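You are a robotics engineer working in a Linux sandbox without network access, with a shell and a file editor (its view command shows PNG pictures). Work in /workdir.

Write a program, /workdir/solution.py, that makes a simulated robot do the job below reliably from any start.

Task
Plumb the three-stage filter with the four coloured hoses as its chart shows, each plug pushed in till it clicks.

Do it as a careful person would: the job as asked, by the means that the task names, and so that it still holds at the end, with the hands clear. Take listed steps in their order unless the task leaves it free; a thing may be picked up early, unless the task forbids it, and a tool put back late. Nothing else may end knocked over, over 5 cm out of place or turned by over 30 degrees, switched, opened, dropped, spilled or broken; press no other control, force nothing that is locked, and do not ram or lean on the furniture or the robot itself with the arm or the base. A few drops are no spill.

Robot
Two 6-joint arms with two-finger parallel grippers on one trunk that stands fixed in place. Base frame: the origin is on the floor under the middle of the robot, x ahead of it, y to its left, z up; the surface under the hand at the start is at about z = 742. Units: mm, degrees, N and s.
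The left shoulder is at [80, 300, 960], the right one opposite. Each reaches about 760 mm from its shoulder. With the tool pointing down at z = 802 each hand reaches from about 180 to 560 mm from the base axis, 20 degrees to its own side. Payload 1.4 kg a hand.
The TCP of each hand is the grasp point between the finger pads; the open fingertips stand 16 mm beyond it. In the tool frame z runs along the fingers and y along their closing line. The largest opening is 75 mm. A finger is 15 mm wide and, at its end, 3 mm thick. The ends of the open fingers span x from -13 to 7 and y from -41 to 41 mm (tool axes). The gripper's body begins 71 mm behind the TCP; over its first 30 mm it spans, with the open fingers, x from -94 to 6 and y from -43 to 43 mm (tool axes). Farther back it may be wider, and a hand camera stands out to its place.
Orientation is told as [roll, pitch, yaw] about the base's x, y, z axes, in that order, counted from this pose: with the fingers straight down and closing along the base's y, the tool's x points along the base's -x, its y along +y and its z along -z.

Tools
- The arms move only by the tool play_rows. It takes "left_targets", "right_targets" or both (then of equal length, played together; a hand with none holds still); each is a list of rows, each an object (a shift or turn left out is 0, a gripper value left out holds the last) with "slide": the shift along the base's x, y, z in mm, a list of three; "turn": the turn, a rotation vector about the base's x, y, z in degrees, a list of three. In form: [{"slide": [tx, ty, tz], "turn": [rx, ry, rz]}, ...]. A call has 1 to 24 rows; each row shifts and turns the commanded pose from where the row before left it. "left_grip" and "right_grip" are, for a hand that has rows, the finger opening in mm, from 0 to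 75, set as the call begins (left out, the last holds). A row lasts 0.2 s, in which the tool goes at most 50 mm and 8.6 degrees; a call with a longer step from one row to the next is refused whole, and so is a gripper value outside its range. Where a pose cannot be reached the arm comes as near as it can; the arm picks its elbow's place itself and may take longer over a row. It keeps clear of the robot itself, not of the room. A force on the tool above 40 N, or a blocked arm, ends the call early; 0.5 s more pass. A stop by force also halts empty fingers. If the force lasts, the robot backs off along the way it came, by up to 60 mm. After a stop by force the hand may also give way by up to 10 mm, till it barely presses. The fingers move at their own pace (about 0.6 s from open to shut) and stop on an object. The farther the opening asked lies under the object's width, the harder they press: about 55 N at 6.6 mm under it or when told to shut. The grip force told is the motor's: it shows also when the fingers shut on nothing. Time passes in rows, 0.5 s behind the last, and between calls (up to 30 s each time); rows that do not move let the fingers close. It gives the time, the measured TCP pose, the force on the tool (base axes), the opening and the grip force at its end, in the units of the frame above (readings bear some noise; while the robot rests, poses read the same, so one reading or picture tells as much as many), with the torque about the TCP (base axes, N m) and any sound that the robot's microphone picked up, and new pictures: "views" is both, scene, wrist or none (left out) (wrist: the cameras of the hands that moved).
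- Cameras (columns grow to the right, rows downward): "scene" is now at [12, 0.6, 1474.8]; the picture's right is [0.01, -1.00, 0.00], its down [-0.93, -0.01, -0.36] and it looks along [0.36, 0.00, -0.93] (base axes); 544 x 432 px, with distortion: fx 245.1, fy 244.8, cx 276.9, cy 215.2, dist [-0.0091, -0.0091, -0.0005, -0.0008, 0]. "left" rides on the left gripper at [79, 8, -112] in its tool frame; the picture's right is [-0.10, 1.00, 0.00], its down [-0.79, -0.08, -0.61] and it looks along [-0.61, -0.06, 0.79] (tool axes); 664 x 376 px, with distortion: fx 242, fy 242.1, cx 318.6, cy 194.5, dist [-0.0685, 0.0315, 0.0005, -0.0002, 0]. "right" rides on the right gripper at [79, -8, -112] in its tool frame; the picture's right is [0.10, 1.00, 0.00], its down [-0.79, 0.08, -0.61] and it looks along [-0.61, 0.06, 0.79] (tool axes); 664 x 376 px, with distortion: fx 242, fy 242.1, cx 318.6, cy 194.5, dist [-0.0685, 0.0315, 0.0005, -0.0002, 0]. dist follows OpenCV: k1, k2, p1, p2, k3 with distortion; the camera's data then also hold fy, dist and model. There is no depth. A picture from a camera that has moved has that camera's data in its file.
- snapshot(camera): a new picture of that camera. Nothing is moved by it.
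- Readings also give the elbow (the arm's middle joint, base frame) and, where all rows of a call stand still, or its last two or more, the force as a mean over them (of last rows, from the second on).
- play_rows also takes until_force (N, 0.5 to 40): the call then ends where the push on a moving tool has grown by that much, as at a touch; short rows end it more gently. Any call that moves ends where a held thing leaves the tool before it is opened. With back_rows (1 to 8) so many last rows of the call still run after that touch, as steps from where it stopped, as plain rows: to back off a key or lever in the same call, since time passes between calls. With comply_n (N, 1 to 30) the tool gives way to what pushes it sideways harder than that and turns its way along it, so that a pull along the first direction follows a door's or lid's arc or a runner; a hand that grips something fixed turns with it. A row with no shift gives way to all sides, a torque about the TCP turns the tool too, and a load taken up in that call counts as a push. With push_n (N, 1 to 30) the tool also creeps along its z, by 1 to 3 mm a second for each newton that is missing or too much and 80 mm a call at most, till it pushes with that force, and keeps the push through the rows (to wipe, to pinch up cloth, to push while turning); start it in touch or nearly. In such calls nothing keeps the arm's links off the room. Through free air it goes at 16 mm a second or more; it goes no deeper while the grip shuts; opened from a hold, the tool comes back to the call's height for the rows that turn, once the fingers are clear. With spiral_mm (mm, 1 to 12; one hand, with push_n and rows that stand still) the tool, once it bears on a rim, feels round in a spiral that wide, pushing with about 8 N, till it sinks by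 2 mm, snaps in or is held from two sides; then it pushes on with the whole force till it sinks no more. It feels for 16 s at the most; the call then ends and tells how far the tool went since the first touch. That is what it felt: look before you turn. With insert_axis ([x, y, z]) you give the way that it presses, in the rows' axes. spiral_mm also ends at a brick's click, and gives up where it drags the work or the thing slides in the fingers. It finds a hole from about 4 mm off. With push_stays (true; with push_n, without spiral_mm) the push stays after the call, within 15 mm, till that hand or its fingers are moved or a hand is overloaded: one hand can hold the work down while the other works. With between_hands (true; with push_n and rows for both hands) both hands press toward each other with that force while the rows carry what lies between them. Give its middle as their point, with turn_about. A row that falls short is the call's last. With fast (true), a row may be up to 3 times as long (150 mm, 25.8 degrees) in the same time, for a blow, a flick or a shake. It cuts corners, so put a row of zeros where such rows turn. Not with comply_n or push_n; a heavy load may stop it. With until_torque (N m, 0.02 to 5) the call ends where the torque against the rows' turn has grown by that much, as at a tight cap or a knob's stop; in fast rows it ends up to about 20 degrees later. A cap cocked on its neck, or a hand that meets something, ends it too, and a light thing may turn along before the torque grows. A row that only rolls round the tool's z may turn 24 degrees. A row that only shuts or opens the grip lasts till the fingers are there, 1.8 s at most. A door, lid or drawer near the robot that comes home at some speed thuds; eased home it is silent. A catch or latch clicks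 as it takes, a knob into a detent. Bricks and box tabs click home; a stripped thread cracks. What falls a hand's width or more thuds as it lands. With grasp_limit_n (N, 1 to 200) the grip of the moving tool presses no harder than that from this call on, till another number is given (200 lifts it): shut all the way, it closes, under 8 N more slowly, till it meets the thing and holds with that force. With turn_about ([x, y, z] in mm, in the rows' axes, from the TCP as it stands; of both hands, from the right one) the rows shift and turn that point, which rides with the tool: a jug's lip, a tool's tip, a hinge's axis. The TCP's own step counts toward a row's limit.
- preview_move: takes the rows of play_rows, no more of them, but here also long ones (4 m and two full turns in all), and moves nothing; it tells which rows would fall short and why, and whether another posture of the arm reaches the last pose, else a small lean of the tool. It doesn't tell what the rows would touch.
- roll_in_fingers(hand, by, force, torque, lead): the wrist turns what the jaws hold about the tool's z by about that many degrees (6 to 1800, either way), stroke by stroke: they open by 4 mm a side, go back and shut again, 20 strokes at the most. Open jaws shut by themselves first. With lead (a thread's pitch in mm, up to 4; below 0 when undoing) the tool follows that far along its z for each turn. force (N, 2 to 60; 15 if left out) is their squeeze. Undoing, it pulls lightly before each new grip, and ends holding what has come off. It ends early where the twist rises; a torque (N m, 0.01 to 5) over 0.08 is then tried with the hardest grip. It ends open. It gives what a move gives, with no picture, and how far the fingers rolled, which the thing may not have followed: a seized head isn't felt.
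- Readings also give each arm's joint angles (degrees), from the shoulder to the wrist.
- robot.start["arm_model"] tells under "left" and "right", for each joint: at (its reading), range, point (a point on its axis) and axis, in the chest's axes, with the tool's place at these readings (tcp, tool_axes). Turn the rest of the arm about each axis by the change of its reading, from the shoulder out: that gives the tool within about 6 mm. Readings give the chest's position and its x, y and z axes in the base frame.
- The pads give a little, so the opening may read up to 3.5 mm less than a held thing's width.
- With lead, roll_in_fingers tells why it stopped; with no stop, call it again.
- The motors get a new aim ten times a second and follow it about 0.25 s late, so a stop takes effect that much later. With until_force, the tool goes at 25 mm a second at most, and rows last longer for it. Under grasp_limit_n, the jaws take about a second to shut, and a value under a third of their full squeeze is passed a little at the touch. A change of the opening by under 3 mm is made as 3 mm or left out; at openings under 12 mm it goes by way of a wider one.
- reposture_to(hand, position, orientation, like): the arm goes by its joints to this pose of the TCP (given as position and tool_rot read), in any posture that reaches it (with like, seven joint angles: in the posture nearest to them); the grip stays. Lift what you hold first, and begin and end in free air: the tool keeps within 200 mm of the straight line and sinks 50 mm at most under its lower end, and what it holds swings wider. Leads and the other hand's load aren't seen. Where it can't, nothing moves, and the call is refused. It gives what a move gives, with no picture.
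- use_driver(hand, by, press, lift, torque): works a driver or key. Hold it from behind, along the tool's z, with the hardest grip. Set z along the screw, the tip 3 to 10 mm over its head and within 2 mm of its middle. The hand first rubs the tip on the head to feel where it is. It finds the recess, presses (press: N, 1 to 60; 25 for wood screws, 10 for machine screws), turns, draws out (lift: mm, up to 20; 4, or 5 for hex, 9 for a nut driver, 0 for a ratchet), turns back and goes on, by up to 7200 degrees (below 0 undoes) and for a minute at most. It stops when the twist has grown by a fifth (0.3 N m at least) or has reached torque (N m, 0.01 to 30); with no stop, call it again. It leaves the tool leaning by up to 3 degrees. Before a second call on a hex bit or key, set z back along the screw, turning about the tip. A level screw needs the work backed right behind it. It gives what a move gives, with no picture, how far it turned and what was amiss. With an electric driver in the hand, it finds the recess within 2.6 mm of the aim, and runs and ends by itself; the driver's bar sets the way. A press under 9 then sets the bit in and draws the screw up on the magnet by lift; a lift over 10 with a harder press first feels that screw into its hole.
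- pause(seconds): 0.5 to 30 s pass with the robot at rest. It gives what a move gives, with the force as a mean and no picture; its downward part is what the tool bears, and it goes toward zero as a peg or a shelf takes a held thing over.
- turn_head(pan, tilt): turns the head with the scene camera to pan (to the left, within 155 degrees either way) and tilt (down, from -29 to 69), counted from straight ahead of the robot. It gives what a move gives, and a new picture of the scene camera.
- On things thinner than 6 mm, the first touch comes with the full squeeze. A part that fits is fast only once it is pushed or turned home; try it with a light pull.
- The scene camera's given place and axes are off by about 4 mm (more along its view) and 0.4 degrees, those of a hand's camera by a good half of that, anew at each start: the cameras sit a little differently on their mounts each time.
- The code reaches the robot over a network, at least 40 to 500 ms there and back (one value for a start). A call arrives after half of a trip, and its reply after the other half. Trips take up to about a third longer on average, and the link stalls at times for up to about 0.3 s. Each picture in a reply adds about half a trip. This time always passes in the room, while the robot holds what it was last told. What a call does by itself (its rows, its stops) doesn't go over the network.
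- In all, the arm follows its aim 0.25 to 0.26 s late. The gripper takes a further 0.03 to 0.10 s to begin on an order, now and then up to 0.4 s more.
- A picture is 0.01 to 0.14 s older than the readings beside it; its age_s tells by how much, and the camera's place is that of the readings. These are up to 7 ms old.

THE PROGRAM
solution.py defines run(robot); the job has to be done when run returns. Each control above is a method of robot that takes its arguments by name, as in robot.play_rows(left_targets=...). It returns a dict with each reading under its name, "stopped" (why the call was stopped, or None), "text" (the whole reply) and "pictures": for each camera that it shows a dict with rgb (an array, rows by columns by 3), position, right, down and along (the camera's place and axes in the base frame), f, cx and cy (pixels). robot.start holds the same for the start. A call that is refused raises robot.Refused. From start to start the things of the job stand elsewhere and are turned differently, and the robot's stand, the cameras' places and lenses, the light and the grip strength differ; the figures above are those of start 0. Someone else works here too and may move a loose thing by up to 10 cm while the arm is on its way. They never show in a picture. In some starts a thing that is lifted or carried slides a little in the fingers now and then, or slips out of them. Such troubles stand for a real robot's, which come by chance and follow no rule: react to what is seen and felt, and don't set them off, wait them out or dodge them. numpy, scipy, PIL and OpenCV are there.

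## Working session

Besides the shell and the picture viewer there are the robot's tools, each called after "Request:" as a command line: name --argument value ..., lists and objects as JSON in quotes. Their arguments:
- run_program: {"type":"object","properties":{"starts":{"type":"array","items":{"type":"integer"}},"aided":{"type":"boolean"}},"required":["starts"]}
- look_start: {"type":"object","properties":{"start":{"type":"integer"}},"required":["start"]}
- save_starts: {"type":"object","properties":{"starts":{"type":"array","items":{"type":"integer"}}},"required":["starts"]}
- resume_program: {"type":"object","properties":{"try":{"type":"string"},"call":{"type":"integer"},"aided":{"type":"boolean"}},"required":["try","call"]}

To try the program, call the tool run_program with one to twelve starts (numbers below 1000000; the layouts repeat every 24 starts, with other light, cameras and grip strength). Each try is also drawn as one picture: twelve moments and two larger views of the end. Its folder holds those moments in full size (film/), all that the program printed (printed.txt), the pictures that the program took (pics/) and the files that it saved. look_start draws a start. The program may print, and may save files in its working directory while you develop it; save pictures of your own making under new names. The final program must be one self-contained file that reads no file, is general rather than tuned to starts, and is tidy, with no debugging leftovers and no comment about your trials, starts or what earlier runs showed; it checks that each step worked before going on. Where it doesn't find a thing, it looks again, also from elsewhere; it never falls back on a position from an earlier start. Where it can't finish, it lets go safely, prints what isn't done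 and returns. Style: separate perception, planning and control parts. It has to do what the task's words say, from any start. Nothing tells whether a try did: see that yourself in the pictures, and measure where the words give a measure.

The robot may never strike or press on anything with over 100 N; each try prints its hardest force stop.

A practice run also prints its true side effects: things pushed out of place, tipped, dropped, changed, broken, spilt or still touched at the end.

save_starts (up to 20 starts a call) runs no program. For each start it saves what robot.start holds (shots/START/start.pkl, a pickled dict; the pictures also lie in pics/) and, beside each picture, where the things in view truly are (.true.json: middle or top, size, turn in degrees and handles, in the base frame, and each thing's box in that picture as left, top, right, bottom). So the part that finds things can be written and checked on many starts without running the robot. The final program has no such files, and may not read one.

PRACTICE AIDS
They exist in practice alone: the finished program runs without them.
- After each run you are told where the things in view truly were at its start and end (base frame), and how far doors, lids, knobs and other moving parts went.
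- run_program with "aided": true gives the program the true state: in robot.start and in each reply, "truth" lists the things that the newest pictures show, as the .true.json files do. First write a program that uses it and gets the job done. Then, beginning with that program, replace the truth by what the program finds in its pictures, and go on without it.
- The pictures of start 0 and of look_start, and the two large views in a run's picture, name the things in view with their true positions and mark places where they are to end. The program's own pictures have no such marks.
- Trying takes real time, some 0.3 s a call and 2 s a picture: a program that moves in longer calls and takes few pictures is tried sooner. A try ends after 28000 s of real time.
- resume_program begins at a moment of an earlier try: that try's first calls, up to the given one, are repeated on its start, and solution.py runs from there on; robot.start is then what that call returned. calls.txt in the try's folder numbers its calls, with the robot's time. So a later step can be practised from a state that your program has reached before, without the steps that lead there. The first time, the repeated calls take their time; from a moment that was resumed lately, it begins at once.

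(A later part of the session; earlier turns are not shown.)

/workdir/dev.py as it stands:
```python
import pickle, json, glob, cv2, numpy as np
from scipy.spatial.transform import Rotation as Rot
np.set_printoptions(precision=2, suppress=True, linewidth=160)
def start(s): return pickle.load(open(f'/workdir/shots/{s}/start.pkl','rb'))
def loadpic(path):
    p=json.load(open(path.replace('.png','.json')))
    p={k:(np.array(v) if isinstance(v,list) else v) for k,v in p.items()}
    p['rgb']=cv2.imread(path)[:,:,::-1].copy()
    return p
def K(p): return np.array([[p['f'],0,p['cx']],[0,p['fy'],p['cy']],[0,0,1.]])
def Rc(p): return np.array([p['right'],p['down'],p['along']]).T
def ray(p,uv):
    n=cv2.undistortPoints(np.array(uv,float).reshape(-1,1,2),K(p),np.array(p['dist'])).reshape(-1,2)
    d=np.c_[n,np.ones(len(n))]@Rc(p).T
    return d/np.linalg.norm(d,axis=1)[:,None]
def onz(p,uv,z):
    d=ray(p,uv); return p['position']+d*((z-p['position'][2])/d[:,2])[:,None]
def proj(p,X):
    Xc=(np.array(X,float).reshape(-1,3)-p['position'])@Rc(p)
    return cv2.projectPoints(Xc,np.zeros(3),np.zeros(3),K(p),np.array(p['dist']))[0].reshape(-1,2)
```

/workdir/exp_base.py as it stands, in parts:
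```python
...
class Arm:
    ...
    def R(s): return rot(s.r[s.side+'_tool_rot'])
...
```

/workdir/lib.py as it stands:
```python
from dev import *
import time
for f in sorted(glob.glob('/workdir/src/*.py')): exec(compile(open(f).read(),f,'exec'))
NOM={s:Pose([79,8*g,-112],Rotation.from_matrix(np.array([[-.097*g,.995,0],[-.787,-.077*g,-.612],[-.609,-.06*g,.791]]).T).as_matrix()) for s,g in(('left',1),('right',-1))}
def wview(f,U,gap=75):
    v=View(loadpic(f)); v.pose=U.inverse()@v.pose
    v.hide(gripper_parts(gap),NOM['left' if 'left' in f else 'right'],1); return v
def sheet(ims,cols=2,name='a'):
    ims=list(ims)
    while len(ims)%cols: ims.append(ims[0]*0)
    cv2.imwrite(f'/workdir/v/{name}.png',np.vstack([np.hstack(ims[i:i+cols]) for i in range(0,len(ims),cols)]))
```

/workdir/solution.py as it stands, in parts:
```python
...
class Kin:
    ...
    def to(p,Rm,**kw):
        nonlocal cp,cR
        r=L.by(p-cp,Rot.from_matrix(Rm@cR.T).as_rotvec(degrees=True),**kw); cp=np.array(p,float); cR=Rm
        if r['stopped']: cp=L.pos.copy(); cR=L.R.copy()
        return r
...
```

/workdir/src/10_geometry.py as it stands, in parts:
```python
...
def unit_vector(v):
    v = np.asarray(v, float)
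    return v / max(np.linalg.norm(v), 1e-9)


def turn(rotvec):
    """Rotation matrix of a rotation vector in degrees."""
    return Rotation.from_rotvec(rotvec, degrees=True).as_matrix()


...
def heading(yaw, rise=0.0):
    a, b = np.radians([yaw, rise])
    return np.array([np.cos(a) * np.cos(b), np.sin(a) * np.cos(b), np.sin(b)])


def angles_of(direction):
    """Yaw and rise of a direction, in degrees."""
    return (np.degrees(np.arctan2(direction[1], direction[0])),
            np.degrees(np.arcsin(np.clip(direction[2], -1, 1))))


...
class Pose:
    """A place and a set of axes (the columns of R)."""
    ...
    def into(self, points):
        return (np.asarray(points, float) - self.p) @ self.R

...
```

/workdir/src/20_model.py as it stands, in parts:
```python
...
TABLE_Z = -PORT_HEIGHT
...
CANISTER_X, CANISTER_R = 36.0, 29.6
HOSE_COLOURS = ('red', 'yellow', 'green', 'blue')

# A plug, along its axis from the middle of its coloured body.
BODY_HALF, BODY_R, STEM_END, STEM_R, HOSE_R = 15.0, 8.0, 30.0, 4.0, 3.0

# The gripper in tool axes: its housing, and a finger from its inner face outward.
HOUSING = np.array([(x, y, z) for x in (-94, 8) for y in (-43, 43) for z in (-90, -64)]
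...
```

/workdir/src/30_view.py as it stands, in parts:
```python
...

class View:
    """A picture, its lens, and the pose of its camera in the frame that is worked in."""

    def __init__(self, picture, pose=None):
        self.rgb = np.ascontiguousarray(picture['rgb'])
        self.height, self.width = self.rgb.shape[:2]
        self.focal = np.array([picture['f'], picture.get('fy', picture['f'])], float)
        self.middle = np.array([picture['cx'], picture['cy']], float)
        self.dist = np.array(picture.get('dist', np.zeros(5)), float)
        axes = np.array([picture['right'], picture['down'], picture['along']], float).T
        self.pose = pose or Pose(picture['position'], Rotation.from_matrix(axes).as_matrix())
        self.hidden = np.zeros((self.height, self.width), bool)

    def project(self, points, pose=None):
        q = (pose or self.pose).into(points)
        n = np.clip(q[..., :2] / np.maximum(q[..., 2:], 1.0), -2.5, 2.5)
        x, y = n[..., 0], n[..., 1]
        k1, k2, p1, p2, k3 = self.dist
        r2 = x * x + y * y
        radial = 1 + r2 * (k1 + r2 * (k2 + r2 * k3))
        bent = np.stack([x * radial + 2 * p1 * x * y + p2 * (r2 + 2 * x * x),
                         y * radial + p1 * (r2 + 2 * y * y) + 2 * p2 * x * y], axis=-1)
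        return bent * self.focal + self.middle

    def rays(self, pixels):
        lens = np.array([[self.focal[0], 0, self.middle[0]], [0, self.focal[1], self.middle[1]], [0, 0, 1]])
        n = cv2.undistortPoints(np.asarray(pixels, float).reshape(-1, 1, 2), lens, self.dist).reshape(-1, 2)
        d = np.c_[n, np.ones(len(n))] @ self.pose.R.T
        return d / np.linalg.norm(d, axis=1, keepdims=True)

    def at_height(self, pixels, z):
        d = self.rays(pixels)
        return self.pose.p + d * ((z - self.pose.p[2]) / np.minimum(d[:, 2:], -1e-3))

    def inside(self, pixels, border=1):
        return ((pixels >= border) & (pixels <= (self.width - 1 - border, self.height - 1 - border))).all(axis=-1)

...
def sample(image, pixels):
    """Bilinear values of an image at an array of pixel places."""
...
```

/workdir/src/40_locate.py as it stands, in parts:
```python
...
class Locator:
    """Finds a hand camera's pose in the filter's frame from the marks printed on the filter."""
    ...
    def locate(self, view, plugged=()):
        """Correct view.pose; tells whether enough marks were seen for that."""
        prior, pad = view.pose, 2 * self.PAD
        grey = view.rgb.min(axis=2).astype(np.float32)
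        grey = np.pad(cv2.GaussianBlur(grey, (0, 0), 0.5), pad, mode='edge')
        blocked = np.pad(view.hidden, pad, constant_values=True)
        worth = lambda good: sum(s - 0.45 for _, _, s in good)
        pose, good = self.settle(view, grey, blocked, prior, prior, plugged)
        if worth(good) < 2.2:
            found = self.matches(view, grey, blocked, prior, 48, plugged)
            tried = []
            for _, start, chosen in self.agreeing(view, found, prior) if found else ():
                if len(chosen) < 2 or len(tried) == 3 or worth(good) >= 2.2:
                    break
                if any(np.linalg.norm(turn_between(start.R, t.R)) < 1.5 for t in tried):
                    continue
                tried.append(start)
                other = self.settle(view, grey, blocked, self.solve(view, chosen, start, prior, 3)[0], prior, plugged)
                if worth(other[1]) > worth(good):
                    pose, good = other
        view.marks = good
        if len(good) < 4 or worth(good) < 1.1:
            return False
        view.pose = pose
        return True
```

View /workdir/v/a.png

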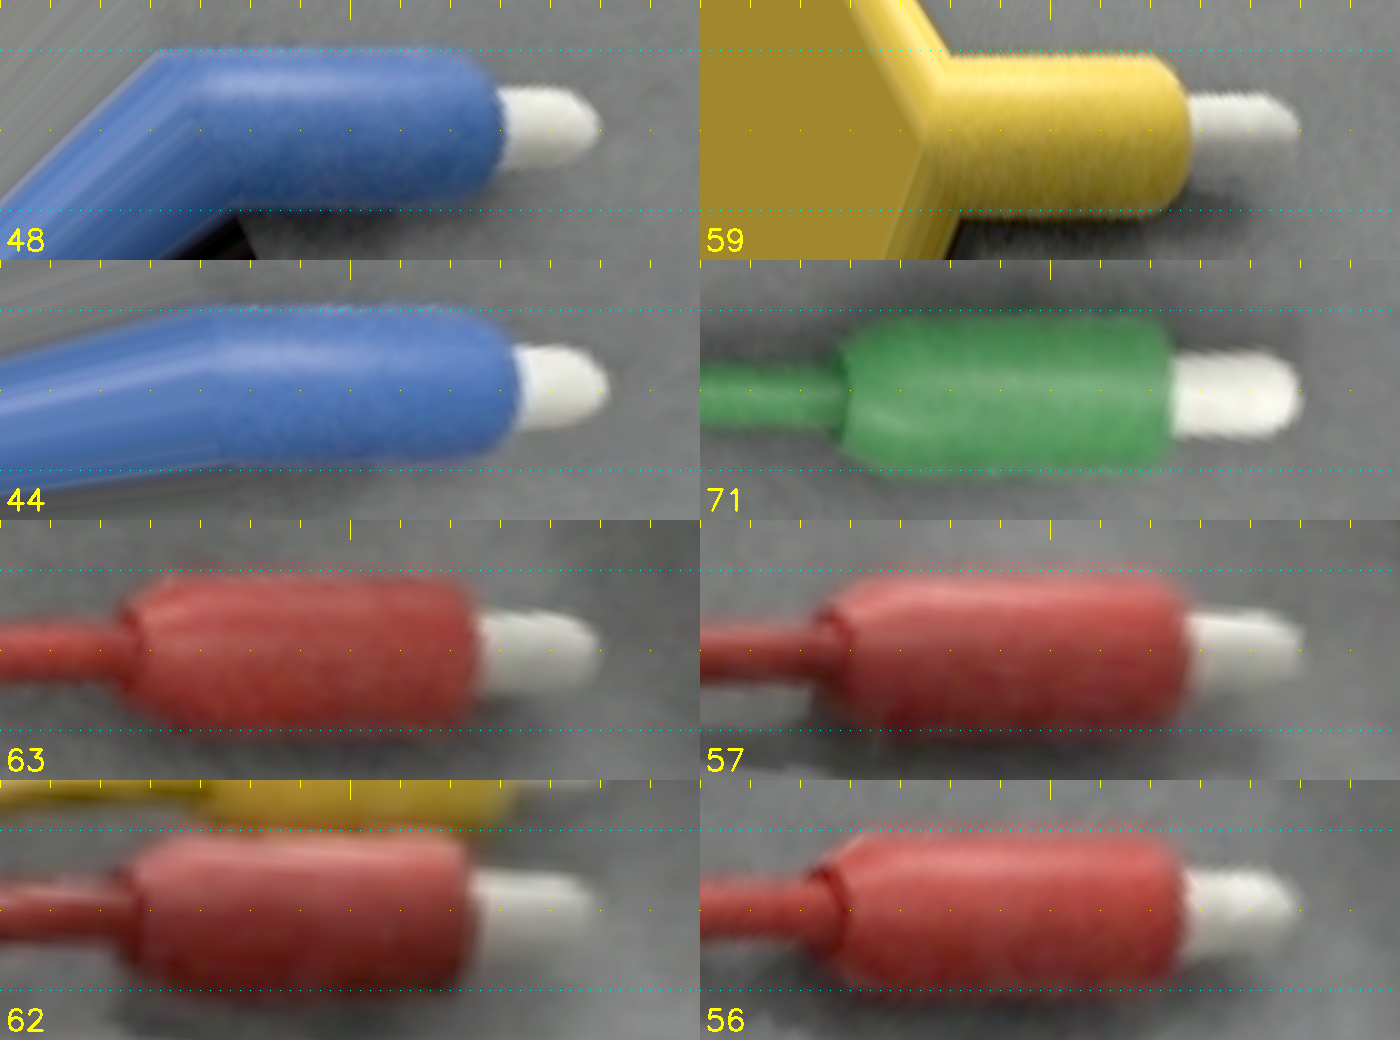

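```bash
cd /workdir; python3 - <<'EOF'
s=open('src/20_model.py').read()
a=s.index("# A plug, along"); b=s.index("# The gripper in tool axes")
s=s[:a]+'''# A plug's outline as (place along its axis from its middle, radius).
BODY = ((-22.5, 4.8), (-17.0, 8.0), (8.7, 8.0), (9.5, 7.2))
STEM = ((9.5, 4.0), (20.0, 4.0), (22.5, 2.6))
REAR, SHOULDER, TIP = BODY[0][0], BODY[-1][0], STEM[-1][0]
BODY_R, STEM_R, HOSE_R = 8.0, 4.0, 3.0

'''+s[b:]
s=s.replace("HOSE_COLOURS = ('red', 'yellow', 'green', 'blue')","HOSE_COLOURS = ('red', 'yellow', 'green', 'blue')\nHUES = dict(red=1, yellow=46, green=131, blue=217, purple=286)")
s+='''
def rings(profile):
    around = np.linspace(0, 2 * np.pi, 28, endpoint=False)
    return np.array([(s, r * np.cos(a), r * np.sin(a)) for s, r in profile for a in around])


BODY_POINTS, STEM_POINTS = rings(BODY), rings(STEM)
HOSE_START_POINTS = rings(((REAR - 25, HOSE_R + 2.5), (REAR, HOSE_R + 1)))


class Plug:
    """A plug's middle and the direction of its stem."""

    def __init__(self, centre, direction, score=0.0):
        self.centre, self.direction, self.score = np.asarray(centre, float), unit_vector(direction), score

    def at(self, along):
        return self.centre + along * self.direction

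    def frame(self):
        side = unit_vector(np.cross(Z if abs(self.direction[2]) < 0.98 else X, self.direction))
        return Pose(self.centre, np.c_[self.direction, side, np.cross(self.direction, side)])

    def carried(self, pose):
        """The same plug in the frame that this pose leads out to."""
        return Plug(pose.out(self.centre), pose.R @ self.direction, self.score)

    def lowest(self):
        rise = self.direction[2]
        return self.centre[2] + min(s * rise - r * np.sqrt(1 - rise ** 2) for s, r in BODY + STEM)

'''
open('src/20_model.py','w').write(s)
s=open('src/30_view.py').read()
s=s.replace('''        self.hidden = np.zeros((self.height, self.width), bool)
''','''        self.hidden = np.zeros((self.height, self.width), bool)
        self.marks, self.located = [], False
        self.balanced = white_balanced(self.rgb)
        red, green, blue = np.moveaxis(self.balanced, 2, 0)
        self.chroma = (red - (green + blue) / 2, (green - blue) * 0.866)
        self.white = self.balanced.min(axis=2)

    def strength(self, colour):
        """How much of this colour each pixel holds, in grey levels."""
        c, s = np.cos(np.radians(HUES[colour])), np.sin(np.radians(HUES[colour]))
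        along = self.chroma[0] * c + self.chroma[1] * s
        aside = np.abs(self.chroma[1] * c - self.chroma[0] * s)
        return np.maximum(along - 1.5 * np.maximum(aside - 0.2 * np.abs(along), 0), 0).astype(np.float32)

    def share(self, colour):
        """How surely each pixel is of this colour (0 to 1), whatever the shade."""
        strength = cv2.GaussianBlur(self.strength(colour), (0, 0), 0.6)
        level = cv2.GaussianBlur(self.balanced.max(axis=2), (0, 0), 0.6)
        return np.clip((strength / (level + 15) - 0.16) / 0.2, 0, 1).astype(np.float32)
''')
s=s.replace('''class View:''','''def white_balanced(rgb):
    """The picture with the cast taken out that its grey parts show."""
    image = rgb.astype(np.float32)
    some = image[::4, ::4].reshape(-1, 3)
    usable = (some.min(axis=1) > 35) & (some.max(axis=1) < 235) & (some.min(axis=1) > 0.6 * some.max(axis=1))
    if usable.sum() > 200:
        image /= np.median(some[usable] / some[usable].mean(axis=1, keepdims=True), axis=0)
    return image


class View:''')
open('src/30_view.py','w').write(s)
s=open('src/40_locate.py').read()
s=s.replace("        view.pose = pose\n","        view.pose, view.located = pose, True\n")
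open('src/40_locate.py','w').write(s)
EOF
cat > src/50_plugs.py <<'EOF'
# ---------------------------------------------------------------- perception: plugs


def outline(view, frame, points, spacing):
    """Points (plug's frame) on the outline of a convex part, with the outward normals in the picture."""
    pixels = view.project(frame.out(points))
    order = cv2.convexHull(pixels.astype(np.float32), returnPoints=False).ravel()
    order = np.r_[order, order[0]]
    run = np.r_[0, np.cumsum(np.linalg.norm(np.diff(pixels[order], axis=0), axis=1))]
    stations = np.linspace(0, run[-1], int(np.clip(run[-1] / spacing, 12, 70)), endpoint=False)
    along = lambda table, at: np.stack([np.interp(at % run[-1], run, column) for column in table[order].T], axis=1)
    tangent = along(pixels, stations + 1) - along(pixels, stations - 1)
    normals = tangent[:, ::-1] * (1, -1) / np.maximum(np.linalg.norm(tangent, axis=1, keepdims=True), 1e-6)
    if np.sum(normals * (along(pixels, stations) - pixels.mean(axis=0))) < 0:
        normals = -normals
    return along(points, stations), normals


def covered_by(view, frame, points, pixels, margin):
    hull = cv2.convexHull(view.project(frame.out(points)).astype(np.float32))
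    return np.array([cv2.pointPolygonTest(hull, (float(u), float(v)), True) > -margin for u, v in pixels])


def edges_of(view, channels, plug, reach):
    """Where the picture shows the plug's outline: model points, normals, pixels and weights."""
    frame = plug.frame()
    from_ahead = (view.pose.p - plug.centre) @ plug.direction > 0
    steps = np.arange(-reach - 1.5, reach + 1.6, 0.5)
    parts = []
    for points, channel in zip((BODY_POINTS, STEM_POINTS), channels):
        local, normals = outline(view, frame, points, 2.0)
        pixels = view.project(frame.out(local))
        keep = view.inside(pixels, reach + 2)
        keep &= sample(view.hidden.astype(np.float32), pixels - normals) < 0.5
        if points is STEM_POINTS:
            keep &= ~covered_by(view, frame, BODY_POINTS, pixels, 1.5)
        else:
            keep &= ~covered_by(view, frame, HOSE_START_POINTS, pixels, 0.5)
            if from_ahead:
                keep &= ~covered_by(view, frame, STEM_POINTS, pixels, 1.5)
        if not keep.any():
            continue
        local, normals, pixels = local[keep], normals[keep], pixels[keep]
        tangents = normals[:, ::-1] * (1, -1)
        profile = np.mean([sample(channel, pixels[:, None] + steps[:, None] * normals[:, None] + t * tangents[:, None])
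                           for t in (-0.7, 0, 0.7)], axis=0)
        fall = profile[:, :-4] - profile[:, 4:]
        offsets = steps[2:-2]
        best = np.argmax((fall * np.exp(-0.5 * (offsets / (1.2 * reach)) ** 2))[:, 1:-1], axis=1) + 1
        before, peak, after = (fall[np.arange(len(best)), best + k] for k in (-1, 0, 1))
        shift = np.clip(0.5 * (before - after) / np.minimum(before - 2 * peak + after, -1e-3), -1, 1)
        weight = np.clip((peak - 4) / 22, 0, 1) * (1.0 if points is BODY_POINTS else 0.7)
        parts.append((local, normals, pixels + (offsets[best] + 0.5 * shift)[:, None] * normals, weight))
    return [np.concatenate(column) for column in zip(*parts)] if parts else None


def fit_plug(views, colour, plug, belief, reaches=(5, 3, 2, 2)):
    """Lay the plug's outline on its edges in the views. belief(plug) gives the weighted
    misfits against what is known otherwise. The score is the part of the outline that fits."""
    channels = [(view.strength(colour), view.white) for view in views]
    for reach in reaches:
        seen = [(view, edges_of(view, both, plug, reach)) for view, both in zip(views, channels)]
        seen = [(view, edges) for view, edges in seen if edges is not None]
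        if sum(len(edges[0]) for _, edges in seen) < 8:
            return Plug(plug.centre, plug.direction, 0.0)
        start = plug.frame()
        placed = lambda v: Pose(start.p + v[:3], start.R @ turn((0, v[3], v[4])))

        def offsets(frame):
            return np.concatenate([np.sum((view.project(frame.out(local)) - pixels) * normals, axis=1)
                                   for view, (local, normals, pixels, _) in seen])

        weights = np.concatenate([edges[3] for _, edges in seen])
        slack = 0.3 * reach

        def misfit(v):
            frame = placed(v)
            off = offsets(frame) / slack
            return np.r_[weights * np.sign(off) * np.sqrt(np.log1p(off ** 2)), belief(Plug(frame.p, frame.R[:, 0]))]

        frame = placed(least_squares(misfit, np.zeros(5), method='lm', max_nfev=60).x)
        plug = Plug(frame.p, frame.R[:, 0], float(np.mean((np.abs(offsets(frame)) < 1.0) & (weights > 0.15))))
    return plug


def resting_height(rise):
    """Height over the table of the middle of a plug that touches it at this rise (degrees)."""
    return -Plug(np.zeros(3), heading(0, rise)).lowest()


def on_table(plug):
    """Belief for a plug that lies on the table, or on a hose there."""
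    lift = plug.lowest() - TABLE_Z
    rise = angles_of(plug.direction)[1]
    return np.array([lift / (1.0 if lift < 0 else 2.0), rise / 20])


def likeness(view, share, centres, directions):
    """How much the picture looks like a plug at each of many places (about 1 at best)."""
    sight = centres - view.pose.p
    sight /= np.linalg.norm(sight, axis=1, keepdims=True)
    side = np.cross(sight, directions)
    sine = np.maximum(np.linalg.norm(side, axis=1, keepdims=True), 1e-3)
    side /= sine
    ahead = np.cross(side, sight)

    def mean(image, places):
        """Places are (along the axis, to the side, further along as the picture shows it)."""
        a, b, c = np.array(places, float).T[:, None, :, None]
        points = centres[:, None] + a * directions[:, None] + b * side[:, None] + c * ahead[:, None]
        return sample(image, view.project(points)).mean(axis=1)

    inner = mean(share, [(s, w, 0) for s in (-15, -9, -3, 3, 7) for w in (-5.5, 0, 5.5)])
    flanks = mean(share, [(s, w, 0) for s in (-14, -4, 6) for w in (-11, 11)])
    neck = mean(share, [(s, w, -5) for s in (-24, -29) for w in (-7, 7)])
    hose = mean(share, [(s, 0, -3) for s in (-24, -30)])
    front = mean(share, [(14, w, 5) for w in (-5, 0, 5)] + [(22, 0, 5)])
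    stem = mean(view.white, [(17, 0, 2), (20, 0, 1.5)])
    beside = mean(view.white, [(19, -8, 2), (19, 8, 2), (24, 0, 7)])
    bright = np.clip((stem - beside) / (0.5 * beside + 15), -0.3, 1)
    return 0.75 * inner - 0.25 * flanks - 0.25 * neck + 0.1 * hose - 0.35 * front + 0.25 * bright


def table_zone(view):
    """Pixels that show the table in front of the filter, or things low over it."""
    grid = np.stack(np.meshgrid(np.arange(0, view.width, 4), np.arange(0, view.height, 4)), axis=-1)
    points = view.at_height(grid.reshape(-1, 2), TABLE_Z + BODY_R)
    good = (points[:, 0] < 12) & (np.linalg.norm(points - view.pose.p, axis=1) < 520)
    zone = np.kron(good.reshape(grid.shape[:2]), np.ones((4, 4), bool))[:view.height, :view.width]
    return zone & ~view.hidden


def find_plugs(view, colour):
    """Plugs of one colour that lie on the table or rest on it with their stems."""
    share = view.share(colour)
    solid = cv2.morphologyEx((share > 0.5).astype(np.uint8), cv2.MORPH_CLOSE, np.ones((3, 3), np.uint8))
    thickness = cv2.distanceTransform(solid, cv2.DIST_L2, 5) * table_zone(view)
    rows, columns = np.nonzero((thickness >= cv2.dilate(thickness, np.ones((3, 3), np.uint8))) & (thickness > 2))
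    if not len(rows):
        return []
    pixels = np.c_[columns, rows].astype(float)
    spots = view.at_height(pixels, TABLE_Z + BODY_R)
    radii = thickness[rows, columns] * view.pose.into(spots)[:, 2] / view.focal[0]
    seeds = []
    for k in np.argsort(-radii):
        apart = all(np.linalg.norm(pixels[k] - pixels[j]) > thickness[rows[k], columns[k]] for j in seeds)
        if 5.0 < radii[k] < 19 and apart and len(seeds) < 14:
            seeds.append(k)
    ways = [(heading(yaw, rise), resting_height(rise), abs(rise))
            for yaw in range(0, 360, 10) for rise in (0, -16, -32)]
    directions, heights, tilts = (np.array(column) for column in zip(*ways))
    guesses = []
    for k in seeds:
        ray = view.rays(pixels[k])[0]
        for along in (-13, -8, -4, 0, 5):
            z = TABLE_Z + heights + along * directions[:, 2]
            centres = view.pose.p + ray * ((z - view.pose.p[2]) / ray[2])[:, None] - along * directions
            scores = likeness(view, share, centres, directions) - 0.001 * tilts
            best = int(np.argmax(scores))
            guesses.append(Plug(centres[best], directions[best], scores[best]))
    plugs, tried = [], []
    for guess in sorted(guesses, key=lambda g: -g.score):
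        if guess.score < 0.45 or len(tried) >= 6:
            break
        if any(plug_gap(guess, other) < 11 for other in plugs + tried):
            continue
        tried.append(guess)
        plug = fit_plug([view], colour, guess, on_table)
        look = likeness(view, share, plug.centre[None], plug.direction[None])[0]
        if plug.score > 0.45 and look > 0.5 and all(plug_gap(plug, other) > 11 for other in plugs):
            plugs.append(Plug(plug.centre, plug.direction, plug.score * look))
    return sorted(plugs, key=lambda p: -p.score)


def plug_gap(a, b):
    """The least distance between the axes of two plugs' bodies."""
    one, other = (np.array([p.at(s) for s in (-15, -10, -5, 0, 5)]) for p in (a, b))
    return np.linalg.norm(one[:, None] - other, axis=2).min()

EOF
cat >> lib.py <<'EOF'
def draw(im,v,p,col=(255,0,255),k=1):
    fr=p.frame()
    for pts in (BODY_POINTS,STEM_POINTS):
        h=cv2.convexHull(((v.project(fr.out(pts))+.5)*k-.5).astype(np.float32))
        cv2.polylines(im,[np.round(h*8).astype(np.int32)],True,col,1,cv2.LINE_AA,3)
def ps(p): return '%s yaw %.1f rise %.1f sc %.2f'%(np.round(p.centre,1),*angles_of(p.direction),p.score)
EOF
cat > t6.py <<'EOF'
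from lib import *
U=Pose([473.5,10.5,869],turn(Z*-.3)); L=Locator(); out=[]
T=[t for t in json.load(open('shots/4/pics/000_scene.true.json'))['things'] if 'plug' in t['name']]
for f,g in [('003_start4/pics/000_left',75),('003_start4/pics/000_right',75),('003_start4/pics/014_left',75),('003_start4/pics/025_right',75),('004_start4/pics/004_left',45),('004_start4/pics/005_left',45),('006_start4/pics/045_right',75),('004_start4/pics/033_left',35)]:
    v=wview('runs/'+f+'.png',U,g); L.locate(v); im=v.rgb[:,:,::-1].copy(); t0=time.time(); print(f)
    for c in HOSE_COLOURS:
        for p in find_plugs(v,c):
            draw(im,v,p); q=p.carried(U)
            t=min([t for t in T if c in t['name']],key=lambda t:np.linalg.norm(t['centre']-q.centre))
            print('  ',c,q.centre-t['centre'],'%.1f %.1f %.2f'%(angles_of(q.direction)[0]-t['yaw']+90,angles_of(q.direction)[1],p.score))
    print('  %.1fs'%(time.time()-t0)); out.append(im[::-1,::-1])
sheet(out[2:])
EOF
python3 t6.py
```

```text
003_start4/pics/000_left
   red [-0.47  2.03  0.29] 0.2 1.4 1.10
   red [-0.86  3.05  1.43] 6.1 3.5 0.86
   yellow [0.61 2.71 1.83] 3.1 8.4 1.10
   yellow [0.75 3.78 2.16] 5.2 8.5 1.08
   blue [0.06 4.3  1.41] 6.2 6.0 1.07
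   blue [0.44 3.   0.08] -0.8 -0.0 1.05
  0.5s
003_start4/pics/000_right
   red [-0.93 -0.14  0.13] 1.1 0.0 1.10
   red [0.04 0.48 0.11] 0.1 -0.0 1.10
   green [-0.81  0.51  0.17] 0.1 0.0 1.10
   green [-0.25 -0.33  0.13] 0.7 -0.0 1.10
   blue [ 0.2  -1.44  0.17] -1.8 2.0 0.97
  0.6s
003_start4/pics/014_left
   red [-0.08  3.16  1.7 ] 3.4 4.3 0.54
   yellow [ 1.03  1.83 -0.56] -0.1 0.0 1.10
   yellow [0.78 1.35 0.19] -0.9 2.6 0.98
   green [-2.53  3.81  1.86] 7.5 5.4 0.95
   green [-3.25  3.5   1.73] 6.7 5.0 0.78
   blue [-0.13  2.08 -0.39] -0.0 0.0 1.08
   blue [-0.77  2.8   1.43] 3.8 5.3 1.08
  0.5s
003_start4/pics/025_right
   red [0.33 0.99 0.15] 0.3 -1.6 1.10
   red [-1.04  0.37  0.68] 2.1 -3.4 1.02
   yellow [-0.95  2.24 -0.06] 0.8 0.0 1.08
   yellow [-0.52  1.34  0.1 ] 0.8 0.0 1.02
   green [ 0.6   0.83 -0.67] 0.3 -0.0 1.08
   green [ 0.85  0.17 -0.43] 0.4 0.0 1.05
   blue [0.23 0.31 0.19] 0.8 -0.0 1.10
   blue [-0.62  0.85  0.3 ] 0.9 0.0 1.10
  0.6s
004_start4/pics/004_left
   red [ 1.44 -2.33 -1.43] -2.1 -0.0 1.08
   red [ 3.8  -4.98 -1.98] -3.0 -0.1 1.00
   yellow [-0.78  1.59 -0.87] 0.3 -0.0 1.10
   yellow [-0.12  1.37 -1.01] -0.9 -0.8 1.06
   blue [-0.77  1.21 -0.93] -1.0 0.1 1.08
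   blue [-0.26  0.62 -0.82] 0.1 1.0 1.03
  0.4s
004_start4/pics/005_left
   red [ 4.77 -5.97 -1.37] 4.2 0.7 0.96
   red [ 5.22 -5.9  -1.79] -3.6 -0.1 0.80
   yellow [-0.04  1.1  -0.61] -1.0 -0.0 0.91
   yellow [ 1.06  1.29 -1.2 ] 0.1 -0.3 0.70
   blue [-0.34  0.9  -0.7 ] -0.4 0.7 1.07
   blue [ 1.61 -1.49 -1.39] 0.2 0.0 0.93
  0.5s
006_start4/pics/045_right
   red [-0.47  1.02 -0.35] -0.0 0.0 1.10
   red [-1.49 -0.36  0.52] 0.5 0.6 1.08
   yellow [  86.06 -135.16    3.55] -73.0 7.8 0.75
   blue [-0.93 -2.17  0.8 ] -1.1 1.9 0.88
   blue [-3.33 -9.15  2.48] 27.1 -17.8 0.47
  0.6s
004_start4/pics/033_left
  0.1s
```

View /workdir/v/a.png

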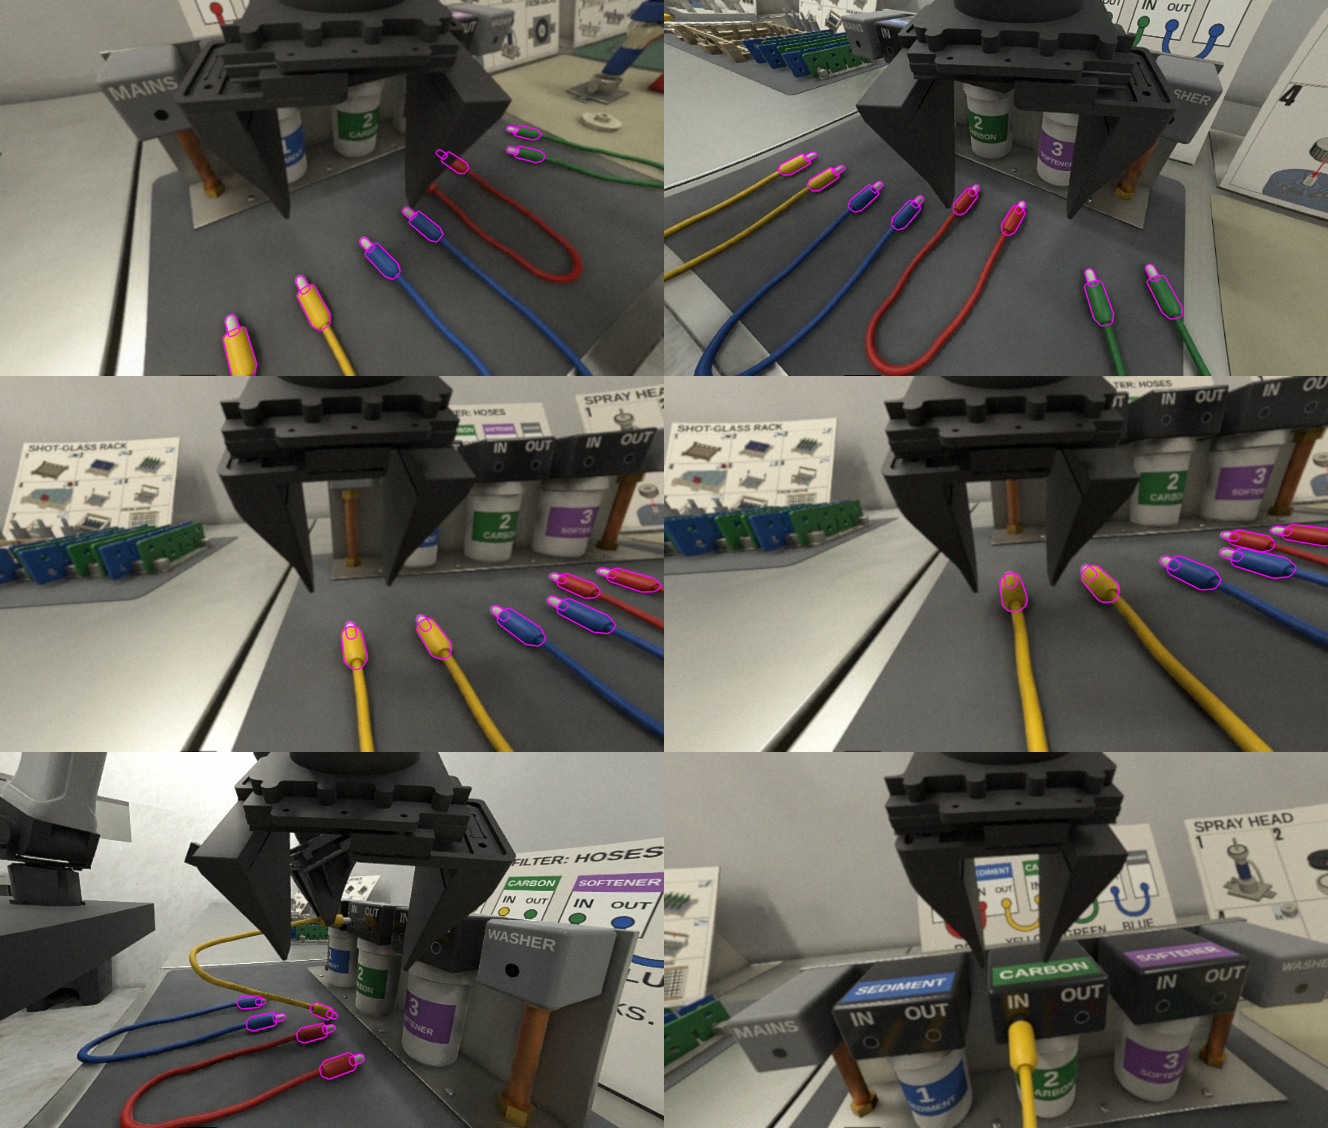

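```bash
cd /workdir && ls -la . src runs && cat src/00_head.py src/10_geometry.py src/20_model.py
```

```text
.:
total 9656
drwxr-xr-x  8 agent agent    4096 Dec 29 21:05 .
drwxr-xr-x 22 root  root     4096 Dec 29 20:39 ..
-rw-r--r--  1 agent agent    1848 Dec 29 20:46 ba0.py
-rw-r--r--  1 agent agent 9743405 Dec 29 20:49 ba1.pkl
-rw-r--r--  1 agent agent    3688 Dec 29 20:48 ba1.py
-rw-r--r--  1 agent agent     906 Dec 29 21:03 ba2.py
-rw-r--r--  1 agent agent    1053 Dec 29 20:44 dev.py
-rw-r--r--  1 agent agent    1417 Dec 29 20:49 exp_base.py
-rw-r--r--  1 agent agent    1004 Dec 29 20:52 kin.py
-rw-r--r--  1 agent agent    1019 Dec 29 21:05 lib.py
-rw-r--r--  1 agent agent   37567 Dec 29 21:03 marks.pkl
-rw-r--r--  1 agent agent    1374 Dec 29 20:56 model4.py
-rw-r--r--  1 agent agent     515 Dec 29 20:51 mos.py
drwxr-xr-x  2 agent agent    4096 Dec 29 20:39 pics
drwxr-xr-x  7 agent agent    4096 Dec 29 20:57 runs
drwxr-xr-x 22 agent agent    4096 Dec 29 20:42 shots
-rw-r--r--  1 agent agent    5307 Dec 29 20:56 solution.py
drwxr-xr-x  2 agent agent    4096 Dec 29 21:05 src
drwxr-xr-x  3 agent agent    4096 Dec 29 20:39 start0
-rw-r--r--  1 agent agent     667 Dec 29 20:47 t1.py
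-rw-r--r--  1 agent agent    1532 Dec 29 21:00 t2.py
-rw-r--r--  1 agent agent    1248 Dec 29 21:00 t3.py
-rw-r--r--  1 agent agent    1227 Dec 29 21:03 t4.py
-rw-r--r--  1 agent agent    1043 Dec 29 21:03 t5.py
-rw-r--r--  1 agent agent     971 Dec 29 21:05 t6.py
drwxr-xr-x  2 agent agent    4096 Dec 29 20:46 v

runs:
total 28
drwxr-xr-x 7 agent agent 4096 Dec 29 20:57 .
drwxr-xr-x 8 agent agent 4096 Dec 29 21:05 ..
drwxr-xr-x 3 agent agent 4096 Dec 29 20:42 002_start1
drwxr-xr-x 4 agent agent 4096 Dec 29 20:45 003_start4
drwxr-xr-x 4 agent agent 4096 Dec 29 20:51 004_start4
drwxr-xr-x 4 agent agent 4096 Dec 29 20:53 005_start4
drwxr-xr-x 4 agent agent 4096 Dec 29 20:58 006_start4

src:
total 52
drwxr-xr-x 2 agent agent 4096 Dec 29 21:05 .
drwxr-xr-x 8 agent agent 4096 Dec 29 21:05 ..
-rw-r--r-- 1 agent agent  220 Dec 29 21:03 00_head.py
-rw-r--r-- 1 agent agent 1938 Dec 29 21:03 10_geometry.py
-rw-r--r-- 1 agent agent 5749 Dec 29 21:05 20_model.py
-rw-r--r-- 1 agent agent 4813 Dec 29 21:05 30_view.py
-rw-r--r-- 1 agent agent 7538 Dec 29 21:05 40_locate.py
-rw-r--r-- 1 agent agent 9460 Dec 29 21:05 50_plugs.py
"""Plumb the three-stage filter with the four coloured hoses as its chart shows."""

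import itertools

import cv2
import numpy as np
from scipy.optimize import least_squares
from scipy.spatial.transform import Rotation

# ---------------------------------------------------------------- geometry

X, Y, Z = np.eye(3)
TOOL_DOWN = np.diag([-1.0, 1.0, -1.0])


def unit_vector(v):
    v = np.asarray(v, float)
    return v / max(np.linalg.norm(v), 1e-9)


def turn(rotvec):
    """Rotation matrix of a rotation vector in degrees."""
    return Rotation.from_rotvec(rotvec, degrees=True).as_matrix()


def turn_between(start, end):
    """Rotation vector (degrees) that takes one set of axes to another."""
    return Rotation.from_matrix(end @ start.T).as_rotvec(degrees=True)


def heading(yaw, rise=0.0):
    a, b = np.radians([yaw, rise])
    return np.array([np.cos(a) * np.cos(b), np.sin(a) * np.cos(b), np.sin(b)])


def angles_of(direction):
    """Yaw and rise of a direction, in degrees."""
    return (np.degrees(np.arctan2(direction[1], direction[0])),
            np.degrees(np.arcsin(np.clip(direction[2], -1, 1))))


def hand_axes(yaw=0.0, lean=0.0, roll=0.0):
    """Tool axes with the fingers leaning ahead from the vertical, then rolled
    about the heading (positive: the wrist goes to the left), then yawed."""
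    return turn(Z * yaw) @ turn(-X * roll) @ turn(-Y * lean) @ TOOL_DOWN


class Pose:
    """A place and a set of axes (the columns of R)."""

    def __init__(self, p, R):
        self.p, self.R = np.asarray(p, float), np.asarray(R, float)

    def __matmul__(self, other):
        return Pose(self.out(other.p), self.R @ other.R)

    def inverse(self):
        return Pose(-self.R.T @ self.p, self.R.T)

    def out(self, points):
        return np.asarray(points, float) @ self.R.T + self.p

    def into(self, points):
        return (np.asarray(points, float) - self.p) @ self.R

    def moved(self, shift=(0, 0, 0), rotvec=(0, 0, 0)):
        return Pose(self.p + shift, turn(rotvec) @ self.R)

    def toward(self, other, part):
        return self.moved(part * (other.p - self.p), part * turn_between(self.R, other.R))

# ---------------------------------------------------------------- what the things look like
# The filter's frame: origin on the front faces, in the middle of the row of
# ports; x into the filter, y to the left, z up.

PORT_Y = (190, 127, 83, 22, -22, -83, -127, -190)
PORT_HEIGHT = 127.5
TABLE_Z = -PORT_HEIGHT
HEAD_TOP = 30
STAGES = (('SEDIMENT', 'blue', 105), ('CARBON', 'green', 0), ('SOFTENER', 'purple', -105))
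CANISTER_X, CANISTER_R = 36.0, 29.6
HOSE_COLOURS = ('red', 'yellow', 'green', 'blue')
HUES = dict(red=1, yellow=46, green=131, blue=217, purple=286)

# A plug's outline as (place along its axis from its middle, radius).
BODY = ((-22.5, 4.8), (-17.0, 8.0), (8.7, 8.0), (9.5, 7.2))
STEM = ((9.5, 4.0), (20.0, 4.0), (22.5, 2.6))
REAR, SHOULDER, TIP = BODY[0][0], BODY[-1][0], STEM[-1][0]
BODY_R, STEM_R, HOSE_R = 8.0, 4.0, 3.0

# The gripper in tool axes: its housing, and a finger from its inner face outward.
HOUSING = np.array([(x, y, z) for x in (-94, 8) for y in (-43, 43) for z in (-90, -64)]
                   + [(x, y, -130) for x in (-80, -8) for y in (-25, 25)], float)
FINGER = np.array([(6, 0, 16), (6, 3, 16), (-13, 0, 16), (-13, 3, 16), (8, 21, -47), (6, 24, -64),
                   (6, 0, -64), (-84, 0, -64), (-84, 22, -64)], float)


def gripper_parts(gap):
    """Corner points of the gripper's convex parts, in tool axes."""
    left = FINGER + Y * gap / 2
    return [HOUSING, left, left * (1, -1, 1)]


LETTER_WIDTH = dict(I=28, N=72, O=78, U=72, T=61, M=83, A=72, S=67, W=94, H=72, E=67, R=72, D=72,
                    C=72, B=72, F=61)
MARK_STEP = 0.3


def lettering(word, width, height, stroke):
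    """A word in bold capitals as ink (0 to 1), drawn to fill width by height mm."""
    cells = []
    for letter in word:
        sheet = np.zeros((260, 260), np.uint8)
        cv2.putText(sheet, letter, (40, 200), cv2.FONT_HERSHEY_SIMPLEX, 6, 255, int(150 * stroke))
        if letter == '1':
            cv2.line(sheet, (70, 200), (142, 200), 255, int(130 * stroke))
        rows, columns = np.nonzero(sheet)
        ink = sheet[rows.min():rows.max() + 1, columns.min():columns.max() + 1]
        cell = LETTER_WIDTH.get(letter, 56)
        bearing = 1 if letter in 'AWT' else 4 if letter in 'OSC' else 7
        ink = cv2.resize(ink, (cell - 2 * bearing, 70), interpolation=cv2.INTER_AREA)
        cells.append(np.pad(ink, ((0, 0), (bearing, bearing))))
    line = np.hstack(cells)
    columns = np.nonzero(line.any(axis=0))[0]
    size = (round(width / MARK_STEP), round(height / MARK_STEP))
    return cv2.resize(line[:, columns[0]:columns[-1] + 1], size, interpolation=cv2.INTER_AREA) / 255.0


def ring(inner, outer):
    side = np.arange(-outer, outer + MARK_STEP / 2, MARK_STEP)
    radius = np.hypot(*np.meshgrid(side - side.mean(), side - side.mean()))
    return ((radius >= inner) & (radius <= outer)).astype(float)


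class Mark:
    """A printed mark on the filter: sample points in its frame and their brightness."""

    def __init__(self, name, ink, margin, y, z, on_canister=False, coarse=True):
        ink = np.pad(ink, round(margin / MARK_STEP))
        across, up = np.meshgrid(*[MARK_STEP * ((n - 1) / 2 - np.arange(n)) for n in ink.shape[::-1]])
        across, up = across.ravel(), up.ravel()
        depth = np.zeros_like(across)
        if on_canister:
            depth = CANISTER_X - CANISTER_R * np.cos(across / CANISTER_R)
            across = CANISTER_R * np.sin(across / CANISTER_R)
        self.name, self.coarse, self.on_canister = name, coarse, on_canister
        self.centre = np.array([depth.min(), y, z])
        self.points = np.c_[depth, y + across, z + up]
        self.ink = ink.ravel()


def filter_marks():
    marks = [Mark('mains', lettering('MAINS', 39, 8.6, 0.2), 2, PORT_Y[0], 20.2),
             Mark('washer', lettering('WASHER', 39, 6.4, 0.2), 2, PORT_Y[7] + 0.7, 20.1)]
    for port, y in enumerate(PORT_Y):
        if port in (0, 7):
            marks.append(Mark(port, -ring(0, 4.2), 5, y, 0))
        else:
            marks.append(Mark(port, ring(4.4, 5.6), 3, y, 0, coarse=False))
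            word, width, shift = ('IN', 14, 0) if port % 2 else ('OUT', 29, 0.2)
            marks.append(Mark(f'{word}{port}', lettering(word, width, 10.2, 0.2), 3.5, y + shift, 19.9))
    for number, (word, _, y) in enumerate(STAGES, 1):
        height = 7.5 if len(word) < 7 else 6
        marks.append(Mark(f'digit{number}', lettering(str(number), 12.5, 17, 0.2), 2.4, y + 0.2, -64.9, True))
        marks.append(Mark(word, lettering(word, 46, height, 0.2), 3, y + 0.2, -82.7, True))
    return marks


def rings(profile):
    around = np.linspace(0, 2 * np.pi, 28, endpoint=False)
    return np.array([(s, r * np.cos(a), r * np.sin(a)) for s, r in profile for a in around])


BODY_POINTS, STEM_POINTS = rings(BODY), rings(STEM)
HOSE_START_POINTS = rings(((REAR - 25, HOSE_R + 2.5), (REAR, HOSE_R + 1)))


class Plug:
    """A plug's middle and the direction of its stem."""

    def __init__(self, centre, direction, score=0.0):
        self.centre, self.direction, self.score = np.asarray(centre, float), unit_vector(direction), score

    def at(self, along):
        return self.centre + along * self.direction

    def frame(self):
        side = unit_vector(np.cross(Z if abs(self.direction[2]) < 0.98 else X, self.direction))
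        return Pose(self.centre, np.c_[self.direction, side, np.cross(self.direction, side)])

    def carried(self, pose):
        """The same plug in the frame that this pose leads out to."""
        return Plug(pose.out(self.centre), pose.R @ self.direction, self.score)

    def lowest(self):
        rise = self.direction[2]
        return self.centre[2] + min(s * rise - r * np.sqrt(1 - rise ** 2) for s, r in BODY + STEM)
```

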